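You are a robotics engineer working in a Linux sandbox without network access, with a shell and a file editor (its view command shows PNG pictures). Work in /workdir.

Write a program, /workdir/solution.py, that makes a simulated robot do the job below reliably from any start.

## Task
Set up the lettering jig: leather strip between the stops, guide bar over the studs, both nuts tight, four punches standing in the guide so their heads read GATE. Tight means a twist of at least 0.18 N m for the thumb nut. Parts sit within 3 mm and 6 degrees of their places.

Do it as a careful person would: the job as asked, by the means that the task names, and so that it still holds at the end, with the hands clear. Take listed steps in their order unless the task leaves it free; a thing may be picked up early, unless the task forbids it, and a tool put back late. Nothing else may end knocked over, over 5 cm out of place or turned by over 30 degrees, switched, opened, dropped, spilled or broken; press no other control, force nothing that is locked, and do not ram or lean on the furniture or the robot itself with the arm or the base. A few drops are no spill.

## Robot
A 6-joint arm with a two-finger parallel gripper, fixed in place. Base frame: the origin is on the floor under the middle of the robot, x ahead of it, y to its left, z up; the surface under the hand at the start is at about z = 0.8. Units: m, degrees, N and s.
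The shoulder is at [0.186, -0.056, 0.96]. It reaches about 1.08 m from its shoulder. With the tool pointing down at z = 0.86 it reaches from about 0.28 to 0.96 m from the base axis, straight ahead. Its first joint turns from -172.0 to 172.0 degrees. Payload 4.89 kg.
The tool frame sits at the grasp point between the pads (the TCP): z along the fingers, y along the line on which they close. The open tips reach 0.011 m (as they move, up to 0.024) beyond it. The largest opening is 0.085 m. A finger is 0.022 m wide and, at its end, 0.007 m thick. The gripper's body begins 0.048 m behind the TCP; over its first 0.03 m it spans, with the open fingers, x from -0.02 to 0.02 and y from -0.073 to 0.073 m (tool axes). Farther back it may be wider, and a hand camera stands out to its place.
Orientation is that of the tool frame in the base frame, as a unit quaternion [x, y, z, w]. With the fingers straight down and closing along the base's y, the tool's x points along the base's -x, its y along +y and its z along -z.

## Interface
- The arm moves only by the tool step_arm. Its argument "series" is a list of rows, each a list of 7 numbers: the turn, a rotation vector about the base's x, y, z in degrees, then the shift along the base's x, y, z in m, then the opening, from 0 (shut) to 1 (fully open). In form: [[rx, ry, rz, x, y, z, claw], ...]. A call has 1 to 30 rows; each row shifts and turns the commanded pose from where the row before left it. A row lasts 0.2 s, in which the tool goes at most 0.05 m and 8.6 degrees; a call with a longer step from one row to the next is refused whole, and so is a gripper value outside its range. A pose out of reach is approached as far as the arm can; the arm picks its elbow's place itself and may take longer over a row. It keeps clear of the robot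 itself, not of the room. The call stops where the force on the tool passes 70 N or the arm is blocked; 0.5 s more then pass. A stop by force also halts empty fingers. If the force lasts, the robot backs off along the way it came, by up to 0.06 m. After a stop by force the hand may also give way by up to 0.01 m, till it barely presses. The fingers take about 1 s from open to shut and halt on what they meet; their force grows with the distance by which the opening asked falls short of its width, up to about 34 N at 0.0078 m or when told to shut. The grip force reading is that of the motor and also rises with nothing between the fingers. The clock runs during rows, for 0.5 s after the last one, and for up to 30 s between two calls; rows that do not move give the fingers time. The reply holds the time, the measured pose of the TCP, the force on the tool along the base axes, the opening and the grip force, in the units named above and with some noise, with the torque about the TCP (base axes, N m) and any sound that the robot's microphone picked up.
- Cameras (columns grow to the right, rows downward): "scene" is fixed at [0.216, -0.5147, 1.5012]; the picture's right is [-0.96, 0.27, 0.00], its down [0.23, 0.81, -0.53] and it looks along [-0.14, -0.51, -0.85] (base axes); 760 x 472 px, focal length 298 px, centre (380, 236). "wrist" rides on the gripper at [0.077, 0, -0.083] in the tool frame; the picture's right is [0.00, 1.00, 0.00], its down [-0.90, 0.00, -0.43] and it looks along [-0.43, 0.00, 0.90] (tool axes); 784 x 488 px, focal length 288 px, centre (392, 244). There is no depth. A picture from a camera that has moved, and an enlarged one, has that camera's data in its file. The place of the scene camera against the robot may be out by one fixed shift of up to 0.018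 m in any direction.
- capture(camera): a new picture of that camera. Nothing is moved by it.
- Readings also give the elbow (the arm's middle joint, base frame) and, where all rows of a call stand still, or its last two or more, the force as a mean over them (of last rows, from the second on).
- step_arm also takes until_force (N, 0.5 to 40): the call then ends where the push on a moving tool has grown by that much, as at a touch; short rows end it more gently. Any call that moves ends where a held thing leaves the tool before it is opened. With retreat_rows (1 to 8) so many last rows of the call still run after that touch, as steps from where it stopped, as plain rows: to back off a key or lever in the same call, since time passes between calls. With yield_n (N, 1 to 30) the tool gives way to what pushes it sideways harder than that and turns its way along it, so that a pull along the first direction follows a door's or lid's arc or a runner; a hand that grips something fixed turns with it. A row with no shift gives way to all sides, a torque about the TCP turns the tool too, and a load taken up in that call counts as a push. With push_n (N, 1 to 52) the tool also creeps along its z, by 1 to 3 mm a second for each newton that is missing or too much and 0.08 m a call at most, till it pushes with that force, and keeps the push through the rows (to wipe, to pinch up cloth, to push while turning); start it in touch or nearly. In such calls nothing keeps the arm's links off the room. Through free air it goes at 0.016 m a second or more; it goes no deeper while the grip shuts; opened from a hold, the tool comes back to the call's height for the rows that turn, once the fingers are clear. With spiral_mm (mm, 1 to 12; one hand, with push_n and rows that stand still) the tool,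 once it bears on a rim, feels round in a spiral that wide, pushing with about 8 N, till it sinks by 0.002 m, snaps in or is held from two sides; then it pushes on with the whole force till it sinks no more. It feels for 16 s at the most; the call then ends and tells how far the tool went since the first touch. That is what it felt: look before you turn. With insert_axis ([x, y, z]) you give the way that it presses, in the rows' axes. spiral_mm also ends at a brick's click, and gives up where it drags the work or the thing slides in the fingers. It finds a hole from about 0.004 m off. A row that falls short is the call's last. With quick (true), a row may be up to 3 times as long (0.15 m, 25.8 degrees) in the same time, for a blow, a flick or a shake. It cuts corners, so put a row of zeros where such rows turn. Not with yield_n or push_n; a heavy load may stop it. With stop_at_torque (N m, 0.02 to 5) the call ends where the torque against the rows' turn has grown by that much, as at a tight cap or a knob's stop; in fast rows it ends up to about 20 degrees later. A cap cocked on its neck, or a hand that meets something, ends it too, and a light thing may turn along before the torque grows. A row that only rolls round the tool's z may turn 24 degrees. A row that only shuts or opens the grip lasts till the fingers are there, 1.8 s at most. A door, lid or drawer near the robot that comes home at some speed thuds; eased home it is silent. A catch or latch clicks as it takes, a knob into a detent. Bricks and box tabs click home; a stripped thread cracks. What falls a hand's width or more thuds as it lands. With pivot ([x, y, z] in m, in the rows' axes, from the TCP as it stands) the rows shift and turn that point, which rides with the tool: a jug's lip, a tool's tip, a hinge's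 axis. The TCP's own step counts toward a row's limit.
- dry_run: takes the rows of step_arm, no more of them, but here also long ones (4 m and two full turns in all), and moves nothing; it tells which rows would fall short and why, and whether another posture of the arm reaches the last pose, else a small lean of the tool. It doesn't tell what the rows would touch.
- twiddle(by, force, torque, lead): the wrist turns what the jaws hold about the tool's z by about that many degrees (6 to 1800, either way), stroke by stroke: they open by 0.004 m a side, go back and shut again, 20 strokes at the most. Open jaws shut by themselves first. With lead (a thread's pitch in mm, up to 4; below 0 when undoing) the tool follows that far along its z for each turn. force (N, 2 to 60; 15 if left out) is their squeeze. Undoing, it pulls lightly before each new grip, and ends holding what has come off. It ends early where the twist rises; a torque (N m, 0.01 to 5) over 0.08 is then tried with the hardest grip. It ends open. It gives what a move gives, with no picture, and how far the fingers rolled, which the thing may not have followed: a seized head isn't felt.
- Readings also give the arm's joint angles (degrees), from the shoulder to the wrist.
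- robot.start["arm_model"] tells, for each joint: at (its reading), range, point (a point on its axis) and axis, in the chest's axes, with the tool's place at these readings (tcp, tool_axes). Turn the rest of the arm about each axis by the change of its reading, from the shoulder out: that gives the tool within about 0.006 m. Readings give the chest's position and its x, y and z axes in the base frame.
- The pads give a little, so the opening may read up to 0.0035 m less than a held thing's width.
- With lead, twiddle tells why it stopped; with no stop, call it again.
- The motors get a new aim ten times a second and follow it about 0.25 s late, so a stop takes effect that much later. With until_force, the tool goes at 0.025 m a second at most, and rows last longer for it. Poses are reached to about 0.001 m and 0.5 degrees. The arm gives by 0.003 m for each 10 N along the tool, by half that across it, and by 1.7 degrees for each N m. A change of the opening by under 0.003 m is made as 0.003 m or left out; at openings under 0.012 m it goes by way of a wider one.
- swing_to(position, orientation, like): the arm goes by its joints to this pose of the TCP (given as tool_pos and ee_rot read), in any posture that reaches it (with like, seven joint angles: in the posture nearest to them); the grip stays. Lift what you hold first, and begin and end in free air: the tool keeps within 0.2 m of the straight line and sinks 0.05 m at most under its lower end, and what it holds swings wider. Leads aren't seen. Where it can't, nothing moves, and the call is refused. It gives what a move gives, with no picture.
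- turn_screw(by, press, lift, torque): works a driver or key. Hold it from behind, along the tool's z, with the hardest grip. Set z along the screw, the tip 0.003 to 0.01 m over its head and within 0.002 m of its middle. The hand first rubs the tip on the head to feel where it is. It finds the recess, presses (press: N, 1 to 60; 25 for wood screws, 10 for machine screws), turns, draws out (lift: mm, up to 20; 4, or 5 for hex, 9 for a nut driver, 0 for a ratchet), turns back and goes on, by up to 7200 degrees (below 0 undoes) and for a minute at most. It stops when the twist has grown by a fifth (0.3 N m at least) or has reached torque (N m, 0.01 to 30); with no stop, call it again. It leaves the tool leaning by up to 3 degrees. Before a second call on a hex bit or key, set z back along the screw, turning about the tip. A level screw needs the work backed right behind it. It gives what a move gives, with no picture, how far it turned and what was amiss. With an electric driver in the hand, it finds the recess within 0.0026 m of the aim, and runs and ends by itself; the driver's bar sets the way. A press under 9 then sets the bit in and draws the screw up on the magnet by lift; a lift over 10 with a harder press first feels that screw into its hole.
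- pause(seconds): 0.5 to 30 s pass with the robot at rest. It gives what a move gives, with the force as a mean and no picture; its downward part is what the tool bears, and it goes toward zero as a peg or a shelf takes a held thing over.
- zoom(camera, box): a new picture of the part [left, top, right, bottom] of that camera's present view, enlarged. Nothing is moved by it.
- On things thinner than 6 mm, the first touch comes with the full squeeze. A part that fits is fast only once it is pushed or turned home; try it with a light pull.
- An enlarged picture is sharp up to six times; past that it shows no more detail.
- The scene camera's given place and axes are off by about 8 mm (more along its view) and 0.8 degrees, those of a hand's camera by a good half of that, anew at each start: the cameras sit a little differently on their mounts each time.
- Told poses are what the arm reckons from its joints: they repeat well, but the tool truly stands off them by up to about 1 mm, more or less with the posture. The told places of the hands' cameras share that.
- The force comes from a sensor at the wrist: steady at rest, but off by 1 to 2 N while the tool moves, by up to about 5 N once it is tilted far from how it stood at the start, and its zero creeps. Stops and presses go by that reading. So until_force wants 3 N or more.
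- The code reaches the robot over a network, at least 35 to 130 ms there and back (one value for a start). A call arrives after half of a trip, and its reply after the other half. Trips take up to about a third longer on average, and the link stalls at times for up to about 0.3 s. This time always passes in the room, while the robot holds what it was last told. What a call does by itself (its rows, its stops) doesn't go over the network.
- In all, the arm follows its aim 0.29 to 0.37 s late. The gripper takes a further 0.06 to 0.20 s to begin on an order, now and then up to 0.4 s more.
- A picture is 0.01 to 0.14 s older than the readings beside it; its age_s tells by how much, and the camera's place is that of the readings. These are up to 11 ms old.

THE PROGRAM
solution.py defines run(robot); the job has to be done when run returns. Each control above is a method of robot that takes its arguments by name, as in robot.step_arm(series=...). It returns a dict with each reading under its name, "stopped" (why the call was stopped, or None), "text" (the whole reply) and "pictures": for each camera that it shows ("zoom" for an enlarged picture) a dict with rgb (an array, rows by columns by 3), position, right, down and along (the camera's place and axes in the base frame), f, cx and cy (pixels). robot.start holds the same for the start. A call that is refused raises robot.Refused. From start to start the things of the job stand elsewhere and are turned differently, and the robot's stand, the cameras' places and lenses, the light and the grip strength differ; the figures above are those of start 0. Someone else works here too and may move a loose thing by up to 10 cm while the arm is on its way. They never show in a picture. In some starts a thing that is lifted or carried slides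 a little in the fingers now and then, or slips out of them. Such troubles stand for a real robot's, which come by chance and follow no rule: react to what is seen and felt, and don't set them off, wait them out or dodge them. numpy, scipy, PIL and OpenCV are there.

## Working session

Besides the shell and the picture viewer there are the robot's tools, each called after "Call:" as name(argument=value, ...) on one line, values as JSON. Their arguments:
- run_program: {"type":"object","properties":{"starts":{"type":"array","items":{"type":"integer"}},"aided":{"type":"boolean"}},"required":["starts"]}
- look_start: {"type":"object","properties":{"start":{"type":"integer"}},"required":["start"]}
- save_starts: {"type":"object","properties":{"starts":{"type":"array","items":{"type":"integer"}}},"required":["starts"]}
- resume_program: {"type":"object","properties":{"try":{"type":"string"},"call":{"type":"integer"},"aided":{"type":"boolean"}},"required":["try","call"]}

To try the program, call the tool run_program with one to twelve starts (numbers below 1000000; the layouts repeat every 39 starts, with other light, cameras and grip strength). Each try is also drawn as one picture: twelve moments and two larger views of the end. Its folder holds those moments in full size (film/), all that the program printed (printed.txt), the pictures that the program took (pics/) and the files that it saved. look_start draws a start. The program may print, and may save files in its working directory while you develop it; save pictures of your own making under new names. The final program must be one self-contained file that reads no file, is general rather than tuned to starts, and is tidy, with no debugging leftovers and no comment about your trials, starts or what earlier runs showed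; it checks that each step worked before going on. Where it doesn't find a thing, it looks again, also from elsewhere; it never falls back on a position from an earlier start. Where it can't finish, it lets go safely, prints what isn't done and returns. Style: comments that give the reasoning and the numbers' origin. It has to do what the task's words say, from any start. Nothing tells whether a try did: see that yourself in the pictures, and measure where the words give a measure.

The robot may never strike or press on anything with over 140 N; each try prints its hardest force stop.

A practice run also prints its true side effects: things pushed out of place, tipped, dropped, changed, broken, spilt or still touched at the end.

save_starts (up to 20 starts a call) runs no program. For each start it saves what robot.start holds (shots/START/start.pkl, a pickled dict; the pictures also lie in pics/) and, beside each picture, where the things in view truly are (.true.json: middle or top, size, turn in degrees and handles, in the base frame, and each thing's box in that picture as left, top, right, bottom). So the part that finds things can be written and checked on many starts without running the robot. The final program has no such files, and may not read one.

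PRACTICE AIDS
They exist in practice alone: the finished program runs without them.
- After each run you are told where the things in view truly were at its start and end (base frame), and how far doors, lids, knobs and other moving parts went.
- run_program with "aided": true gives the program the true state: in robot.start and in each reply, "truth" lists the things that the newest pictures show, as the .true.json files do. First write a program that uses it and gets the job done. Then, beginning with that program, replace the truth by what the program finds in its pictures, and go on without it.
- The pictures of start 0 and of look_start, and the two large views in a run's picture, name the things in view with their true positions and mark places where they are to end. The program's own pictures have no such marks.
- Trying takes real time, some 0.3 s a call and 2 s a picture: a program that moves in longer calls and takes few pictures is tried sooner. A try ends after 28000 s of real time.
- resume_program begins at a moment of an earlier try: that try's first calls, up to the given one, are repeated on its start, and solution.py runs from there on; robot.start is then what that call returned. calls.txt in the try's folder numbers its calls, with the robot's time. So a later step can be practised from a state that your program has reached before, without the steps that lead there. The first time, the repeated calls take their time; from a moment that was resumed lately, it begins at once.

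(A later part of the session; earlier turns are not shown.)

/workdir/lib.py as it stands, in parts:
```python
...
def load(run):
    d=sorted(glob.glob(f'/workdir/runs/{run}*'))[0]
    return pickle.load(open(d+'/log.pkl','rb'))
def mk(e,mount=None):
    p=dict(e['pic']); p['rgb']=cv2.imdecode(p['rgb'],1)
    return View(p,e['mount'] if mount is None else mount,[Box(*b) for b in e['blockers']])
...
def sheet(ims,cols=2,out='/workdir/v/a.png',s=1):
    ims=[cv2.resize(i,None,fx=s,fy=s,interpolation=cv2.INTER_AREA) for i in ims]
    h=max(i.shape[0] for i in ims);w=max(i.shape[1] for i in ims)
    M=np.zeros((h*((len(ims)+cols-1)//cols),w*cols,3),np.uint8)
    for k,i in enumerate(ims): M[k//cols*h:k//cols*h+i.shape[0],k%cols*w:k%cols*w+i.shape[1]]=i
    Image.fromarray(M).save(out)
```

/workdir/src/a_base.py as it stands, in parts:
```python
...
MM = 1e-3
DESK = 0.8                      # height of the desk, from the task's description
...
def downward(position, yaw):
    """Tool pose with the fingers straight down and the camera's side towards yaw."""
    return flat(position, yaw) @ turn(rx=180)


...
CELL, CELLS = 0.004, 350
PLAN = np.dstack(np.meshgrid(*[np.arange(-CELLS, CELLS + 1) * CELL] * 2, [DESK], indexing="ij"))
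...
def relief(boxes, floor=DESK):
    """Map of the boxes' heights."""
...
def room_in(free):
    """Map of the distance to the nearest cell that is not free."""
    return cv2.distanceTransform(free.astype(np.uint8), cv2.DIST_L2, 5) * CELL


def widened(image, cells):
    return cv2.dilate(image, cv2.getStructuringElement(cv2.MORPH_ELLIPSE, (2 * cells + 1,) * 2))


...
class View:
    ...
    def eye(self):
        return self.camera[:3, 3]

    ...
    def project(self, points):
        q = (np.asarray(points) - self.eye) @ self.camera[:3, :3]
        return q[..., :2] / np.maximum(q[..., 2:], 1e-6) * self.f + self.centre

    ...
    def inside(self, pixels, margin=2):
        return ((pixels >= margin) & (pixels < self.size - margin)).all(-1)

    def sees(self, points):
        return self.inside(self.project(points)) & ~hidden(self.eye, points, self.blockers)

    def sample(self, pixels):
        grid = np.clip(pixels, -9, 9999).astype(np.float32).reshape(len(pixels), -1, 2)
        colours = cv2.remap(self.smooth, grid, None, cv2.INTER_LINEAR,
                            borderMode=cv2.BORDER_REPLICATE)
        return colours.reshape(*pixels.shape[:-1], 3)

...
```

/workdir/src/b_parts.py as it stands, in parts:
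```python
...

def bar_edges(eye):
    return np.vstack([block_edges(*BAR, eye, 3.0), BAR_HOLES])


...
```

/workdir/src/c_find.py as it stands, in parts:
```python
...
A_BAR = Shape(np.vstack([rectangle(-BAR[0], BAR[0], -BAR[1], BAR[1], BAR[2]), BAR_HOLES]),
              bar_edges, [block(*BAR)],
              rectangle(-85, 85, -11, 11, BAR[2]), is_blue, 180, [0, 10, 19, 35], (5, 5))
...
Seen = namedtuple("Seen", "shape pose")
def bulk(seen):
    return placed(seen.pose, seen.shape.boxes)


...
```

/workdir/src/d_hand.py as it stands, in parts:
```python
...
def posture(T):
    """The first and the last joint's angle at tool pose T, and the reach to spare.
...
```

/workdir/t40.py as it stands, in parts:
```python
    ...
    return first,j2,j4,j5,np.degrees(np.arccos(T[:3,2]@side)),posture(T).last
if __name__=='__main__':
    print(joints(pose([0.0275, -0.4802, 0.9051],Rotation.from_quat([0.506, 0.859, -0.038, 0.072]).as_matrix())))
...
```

```bash
cd /workdir && ls shots/24 shots/24/pics; cat > t41.py <<'EOF'
import pickle,glob,json,numpy as np
from t40 import *
for k in range(39):
    t={}
    for g in glob.glob(f'shots/{k}/**/*.true.json',recursive=True):
        j=json.load(open(g))
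        if k==0 and not t: print(str(j)[:400])
        for x in (j if isinstance(j,list) else j['things']):
            n=x.get('name') or x.get('what')
            if n in('lettering jig','leather strip','guide bar','letter punch','thumb nut'): t[(n,tuple(x['middle']))]=x['middle']
    f=[posture(downward(p,0)).first for p in t.values()]; r=[np.hypot(p[0]-.06,p[1]) for p in t.values()]
    print(k,len(t),'%.0f..%.0f r %.2f..%.2f'%(min(f),max(f),min(r),max(r)),end=' | ')
EOF
python3 t41.py
```

```text
shots/24:
pics
start.pkl

shots/24/pics:
000_scene.json
000_scene.png
000_scene.true.json
000_wrist.json
000_wrist.png
000_wrist.true.json
{'time_s': 0.0, 'things': [{'name': 'lettering jig', 'centre': [0.377, -0.684, 0.826], 'size': [0.19, 0.064, 0.053], 'yaw': -2.0, 'tilt': 0, 'foot_top_z': [0.8, 0.853], 'box': [417, 406, 459, 488]}, {'name': 'leather strip', 'centre': [0.154, -0.602, 0.812], 'size': [0.105, 0.031, 0.004], 'yaw': -76.0, 'tilt': 0, 'foot_top_z': [0.81, 0.814], 'box': [461, 349, 507, 371]}, {'name': 'guide bar', 'cenTraceback (most recent call last):
  File "/workdir/t41.py", line 10, in <module>
    if n in('lettering jig','leather strip','guide bar','letter punch','thumb nut'): t[(n,tuple(x['middle']))]=x['middle']
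                                                                                                               ~^^^^^^^^^^
KeyError: 'middle'
```

```bash
cd /workdir && sed -i "s/x\['middle'\]/x['centre']/g; /k==0 and not t/d" t41.py && python3 t41.py; for f in runs/019_start49/dev.txt; do grep -n "park\|set_down\|recover" $f | head; done; cat t34.py; cat lib.py; cat x_drop.py
```

```text
0 9 -94..-62 r 0.61..0.87 | 1 9 -74..-46 r 0.51..0.92 | 2 9 -59..-29 r 0.53..0.86 | 3 9 -95..-65 r 0.66..0.90 | 4 9 -95..-51 r 0.48..0.73 | 5 9 -85..-60 r 0.58..0.89 | 6 9 -83..-48 r 0.52..0.82 | 7 9 -80..-46 r 0.55..0.90 | 8 9 -83..-49 r 0.51..0.83 | 9 9 -78..-50 r 0.50..0.92 | 10 9 24..50 r 0.47..0.82 | 11 9 48..71 r 0.50..0.93 | 12 9 -74..-30 r 0.44..0.71 | 13 9 -74..-50 r 0.51..0.91 | 14 9 -67..-37 r 0.66..0.90 | 15 9 -77..-47 r 0.53..0.89 | 16 9 35..68 r 0.47..0.94 | 17 9 35..75 r 0.43..0.83 | 18 9 -68..-31 r 0.54..0.89 | 19 9 -96..-57 r 0.64..0.83 | 20 9 -82..-44 r 0.53..0.85 | 21 9 -87..-60 r 0.65..0.91 | 22 9 -73..-45 r 0.59..0.93 | 23 9 -52..-27 r 0.48..0.90 | 24 9 -95..-54 r 0.50..0.76 | 25 9 -81..-51 r 0.64..0.93 | 26 9 -68..-33 r 0.52..0.88 | 27 9 -76..-35 r 0.63..0.84 | 28 9 -55..-25 r 0.61..0.92 | 29 9 -91..-59 r 0.61..0.93 | 30 9 -79..-49 r 0.58..0.92 | 31 9 -66..-35 r 0.62..0.89 | 32 9 -79..-45 r 0.44..0.78 | 33 9 -70..-46 r 0.55..0.92 | 34 9 14..43 r 0.44..0.83 | 35 9 -72..-38 r 0.62..0.88 | 36 9 -69..-38 r 0.64..0.92 | 37 9 -67..-33 r 0.49..0.75 | 38 9 -81..-44 r 0.42..0.74 | 56: 164.7 !! recover <run_path>.Slip: it slipped out of the fingers
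67: 213.2  > park [478.0 376.1 820.9 y77.4 t136.9]
68: 213.2  > set_down [100.0 536.0 816.0 y101.3 t180.0] [478.0 376.1 820.9 y77.4 t136.9]
81: 353.3 !! recover <run_path>.Trouble: the first nut is nowhere to be seen
91: 469.2 !! recover <run_path>.Trouble: the first nut is nowhere to be seen
101: 585.1 !! recover <run_path>.Trouble: the first nut is nowhere to be seen
111: 695.5 !! recover <run_path>.Trouble: the first nut is nowhere to be seen
121: 811.4 !! recover <run_path>.Trouble: the first nut is nowhere to be seen
131: 927.5 !! recover <run_path>.Trouble: the first nut is nowhere to be seen
141:1037.1 !! recover <run_path>.Trouble: the first nut is nowhere to be seen
from lib import *
GRID,H=0.004,350
PLAN=np.dstack([*np.meshgrid(*[np.arange(-H,H+1)*GRID]*2,indexing='ij'),np.full((2*H+1,)*2,DESK)])
def bare_desk(view,centre):
    pixels=view.project(PLAN); inside=view.inside(pixels)
    light=np.log(view.sample(pixels)+15)
    hue=cv2.blur(light-light.mean(2,keepdims=True),(3,3))
    near=inside&(np.linalg.norm(PLAN-centre,axis=2)<0.2)
    off=np.linalg.norm(hue-np.median(hue[near],0),axis=2)
    steps=cv2.morphologyEx(light.mean(2),cv2.MORPH_GRADIENT,np.ones((3,3)))
    return inside&(off<0.16)&(steps<0.22),view.sample(pixels)*inside[...,None]
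ims=[]
for d in sorted(glob.glob('runs/018_start*')+glob.glob('runs/012_start*')+glob.glob('runs/011_start*')):
    L,_=pickle.load(open(d+'/log.pkl','rb'))
    w=[e for e in L if e['pic']['f']<420 and e['pic']['position'][2]>1.15]
    v=mk(w[1]); c=carry(v.camera,[0,0,.44]); c[2]=DESK
    b,im=bare_desk(v,c)
    b=cv2.morphologyEx(b.astype(np.uint8),cv2.MORPH_CLOSE,np.ones((2,2)))
    room=cv2.distanceTransform(b,cv2.DIST_L2,5)*GRID
    r=np.linalg.norm((PLAN-SHOULDER)[...,:2],axis=2)
    sc=np.minimum(room,0.12)-0.1*np.linalg.norm(PLAN-c,axis=2)-((r<.45)|(r>.8))
    i,j=np.unravel_index(sc.argmax(),sc.shape)
    im=im.astype(np.uint8); im[b==0]=im[b==0]//2+[0,0,100]; im=np.ascontiguousarray(im); cv2.circle(im,(int(j),int(i)),int(room[i,j]/GRID),(0,255,0),1)
    im=cv2.getRectSubPix(im,(300,300),(float(c[1]/GRID+H),float(c[0]/GRID+H))); cv2.putText(im,d[-2:]+' %.0f r%.2f'%(room[i,j]*1e3,r[i,j]),(3,12),0,.45,(255,255,0),1); ims.append(im)
sheet(ims[:12],4)
import glob,os,pickle
from PIL import Image, ImageDraw
for f in sorted(glob.glob('/workdir/src/[a-y]_*.py')): exec(compile(open(f).read(),f,'exec'))
np.set_printoptions(suppress=True, linewidth=220, precision=2)
def ps(T): return f"[{T[0,3]*1e3:.1f} {T[1,3]*1e3:.1f} {T[2,3]*1e3:.1f} yaw {yaw_of(T):.2f} tilt {tilt_of(T):.2f}]"
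def pv(T): return str(np.r_[Rotation.from_matrix(T[:3,:3]).as_rotvec(degrees=True),T[:3,3]*1e3].round(2))
def load(run):
    d=sorted(glob.glob(f'/workdir/runs/{run}*'))[0]
    return pickle.load(open(d+'/log.pkl','rb'))
def mk(e,mount=None):
    p=dict(e['pic']); p['rgb']=cv2.imdecode(p['rgb'],1)
    return View(p,e['mount'] if mount is None else mount,[Box(*b) for b in e['blockers']])
def draw(v,items=(),s=1,text='',boxes=()):
    im=cv2.resize(v.rgb.clip(0,255).astype(np.uint8),None,fx=s,fy=s,interpolation=cv2.INTER_CUBIC)
    cols=[(255,0,0),(0,255,0),(255,0,255),(0,255,255)]
    for k,(model,T) in enumerate(items):
        e=model(carry(inv(T),v.eye)/MM) if callable(model) else model; W=carry(T,e[:,:3]*MM); W=W[v.sees(W)]
        for a in v.project(W): cv2.circle(im,(int(round((a[0]+.5)*s-.5)),int(round((a[1]+.5)*s-.5))),1,cols[k%4],-1)
    for b in boxes:
        c=np.array(list(itertools.product(*zip(b.lo,b.hi)))); h=cv2.convexHull((v.project(carry(b.pose,c))*s).clip(-5000,5000).astype(np.int32)); cv2.polylines(im,[h],True,(0,255,255),1)
    cv2.putText(im,text,(4,14),0,.45,(255,255,0),1)
    return im
def sheet(ims,cols=2,out='/workdir/v/a.png',s=1):
    ims=[cv2.resize(i,None,fx=s,fy=s,interpolation=cv2.INTER_AREA) for i in ims]
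    h=max(i.shape[0] for i in ims);w=max(i.shape[1] for i in ims)
    M=np.zeros((h*((len(ims)+cols-1)//cols),w*cols,3),np.uint8)
    for k,i in enumerate(ims): M[k//cols*h:k//cols*h+i.shape[0],k%cols*w:k%cols*w+i.shape[1]]=i
    Image.fromarray(M).save(out)

def _run(robot):
    job=Job(robot); h=job.hand
    job.find_bar(robot.start['pictures']); job.calibrate(); job.survey()
    rng=np.random.default_rng(int(abs(job.where['bar'].pose[0,3])*1e4)%1000)
    rack=np.mean([job.where[l].pose[:3,3] for l in WORD if l in job.where],0)
    names=list(NUTS)+list(WORD)
    if rng.random()<0.5: job.lay_strip('strip'); job.locate('jig'); job.lay_bar('bar'); job.locate('bar')
    else: names=['strip','bar']+names
    for name in names:
        try:
            job.locate('jig'); job.pick(name); jig=job.where['jig'].pose
            u=rng.random(); p0=job.where[name].pose[:3,3]
            if u<0.45: p=carry(jig,[rng.uniform(-.09,.09),rng.uniform(-.04,.04),0])
            elif u<0.7 and name in WORD: p=p0+[*rng.uniform(-.015,.015,2),0]
            else: p=p0+(jig[:3,3]-p0)*rng.uniform(.15,.5)
            goal=shift(*(p-p0)[:2])@h.aim
            job.ferry(goal); up=shift(z=rng.uniform(0.005,.03))@h.aim
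            if name in NUTS or name=='bar':
                ax=unit(np.cross([0,0,1],up[:3,3]*[1,1,0])) if name in NUTS else up[:3,0]
                up=about(up[:3,3],turn(*(-ax*rng.uniform(25,50))))@shift(z=.03)@up
            h.move(up); h.set_opening(0.085); job.load=None; del job.where[name]; robot.pause(seconds=1.5)
        except Trouble as t:
            _d('trouble',t); p=h.pose[:3,3]; job.load=None; job.where.pop(name,None)
        job.fresh.clear(); job.free_view(); c=np.array([p[0],p[1],DESK+.015]); ids=[]
        for last in (-100,0,100):
            job.travel(h.viewpoint(c,yaw_for(c,last),0.30))
            v=job.look(c+0.11*np.array([heading(a) for a in range(0,360,30)])); ids.append(v.idx)
        _LOG[ids[0]]['drop']=(name,c,ids,{k:(_sn(s.shape),s.pose) for k,s in job.where.items()})
        _d('DROP',name,c,ids)
```

```bash
cd /workdir && ls runs/*/log.pkl | tr '\n' ' '; cat > t42.py <<'EOF'
from lib import *
import time
def read_desk(views, parts):
    """Maps of where the desk is bare, and of where it bears nothing high."""
    lights, seen = [], []
    for view in views:
        pixels=view.project(PLAN)
        lights.append(np.log(view.sample(pixels) + 15))
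        seen.append(view.inside(pixels))
        seen[-1][seen[-1]] = view.sees(PLAN[seen[-1]])
    hues = [cv2.blur(light - light.mean(2, keepdims=True), (3, 3)) for light in lights]
    around = np.abs(room_in(relief(parts) < DESK + MM) - 0.025) < 0.01
    wood = np.median(np.vstack([hue[around & s] for hue, s in zip(hues, seen)]), 0)
    bare = np.any([s & (np.linalg.norm(hue - wood, axis=2) < 0.16)
                   & (cv2.morphologyEx(light.mean(2), cv2.MORPH_GRADIENT, np.ones((3, 3))) < 0.22)
                   for light, hue, s in zip(lights, hues, seen)], 0)
    _, patches = cv2.connectedComponents((room_in(bare) > 0.009).astype(np.uint8))
    bare &= widened(np.isin(patches, patches[around & (patches > 0)]).astype(np.uint8), 2) > 0
    alike = np.any([seen[i] & seen[j] & (cv2.blur(np.linalg.norm(lights[i]-lights[j],axis=2),(5,5)) < 0.3) for i,j in itertools.combinations(range(len(views)),2)],0)
    return bare, bare|alike
if __name__=='__main__':
  ims=[]
  for d in sorted(glob.glob('runs/018_start*')+glob.glob('runs/019_start*')):
    L,_=pickle.load(open(d+'/log.pkl','rb'))
    w=[e for e in L if e['pic']['f']<420 and e['pic']['position'][2]>1.1 and abs(e['mount']-np.eye(4)).max()>0][:3]
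    bar=[f for e in L[:12] for f in e['fits'] if f[0]=='bar_edges' and f[3]>.8][-1][2]
    vs=[mk(e) for e in w]; c=bar[:3,3]
    t=time.time(); b,low=read_desk(vs,bulk(Seen(A_BAR,bar))); t=time.time()-t
    im=np.zeros((701,701,3),np.uint8)
    for v in vs[::-1]:
        p=v.project(PLAN); m=v.inside(p); im[m]=v.sample(p)[m]
    im[~b&low]=im[~b&low]//2+[0,100,0]; im[~low]=im[~low]//2+[0,0,120]
    im=cv2.getRectSubPix(im,(320,320),(float(c[1]/CELL+CELLS),float(c[0]/CELL+CELLS))); cv2.putText(im,d[-2:]+' %.1f'%t,(3,12),0,.45,(255,255,0),1); ims.append(im)
  sheet(ims[:12],4)
EOF
python3 t42.py
```

```text
runs/005_start0/log.pkl runs/007_start10/log.pkl runs/007_start12/log.pkl runs/007_start15/log.pkl runs/007_start28/log.pkl runs/007_start4/log.pkl runs/007_start9/log.pkl runs/008_start9/log.pkl runs/011_start48/log.pkl runs/018_start43/log.pkl runs/018_start46/log.pkl runs/018_start47/log.pkl runs/018_start50/log.pkl runs/018_start51/log.pkl runs/019_start41/log.pkl runs/019_start43/log.pkl runs/019_start49/log.pkl runs/019_start53/log.pkl runs/020_start43/log.pkl runs/021_start43/log.pkl runs/022_start43/log.pkl runs/023_start43/log.pkl runs/024_start0/log.pkl runs/024_start10/log.pkl runs/024_start12/log.pkl runs/024_start4/log.pkl runs/024_start50/log.pkl Traceback (most recent call last):
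  File "/workdir/t42.py", line 24, in <module>
    L,_=pickle.load(open(d+'/log.pkl','rb'))
                    ~~~~^^^^^^^^^^^^^^^^^^^
FileNotFoundError: [Errno 2] No such file or directory: 'runs/018_start44/log.pkl'
```

View /workdir/v/a.png

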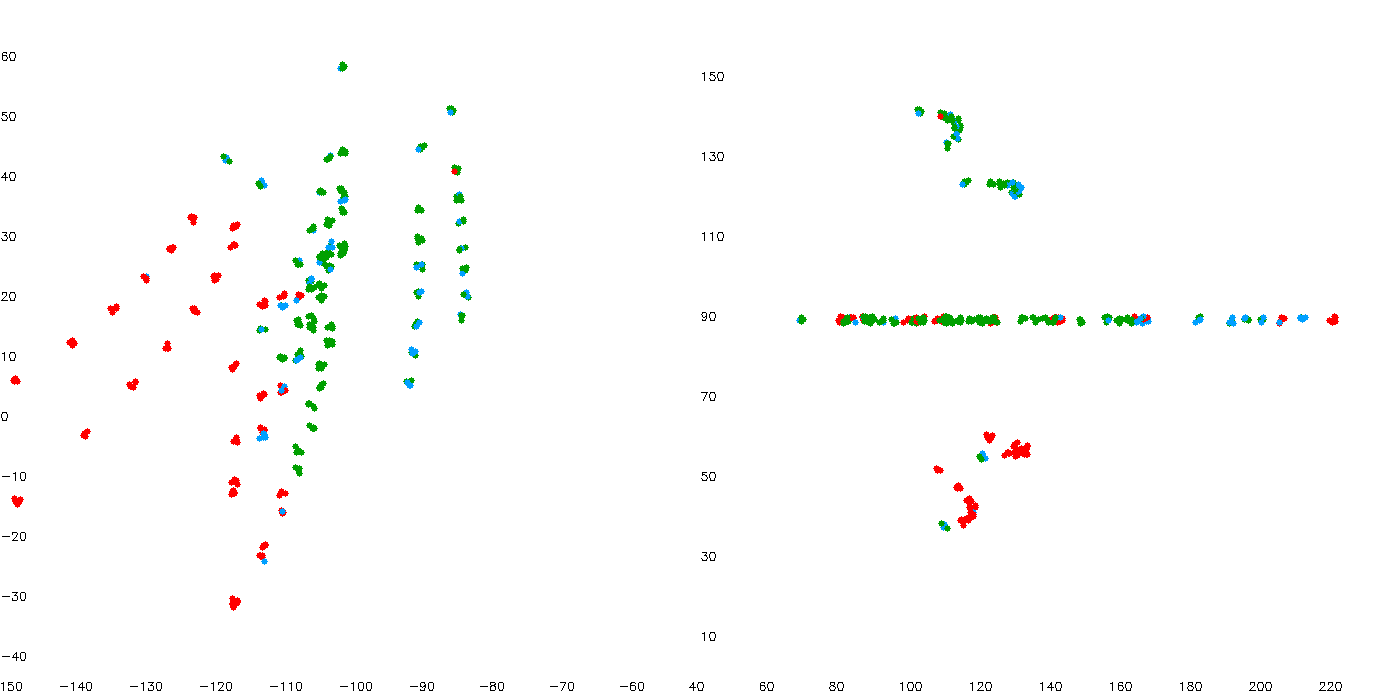

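```bash
cd /workdir && sed -i "s#glob.glob('runs/018_start\*')+glob.glob('runs/019_start\*')#[x[:-8] for x in glob.glob('runs/01[89]_start*/log.pkl')]#" t42.py && rm v/a.png && python3 t42.py
```

```text
(no output)
```

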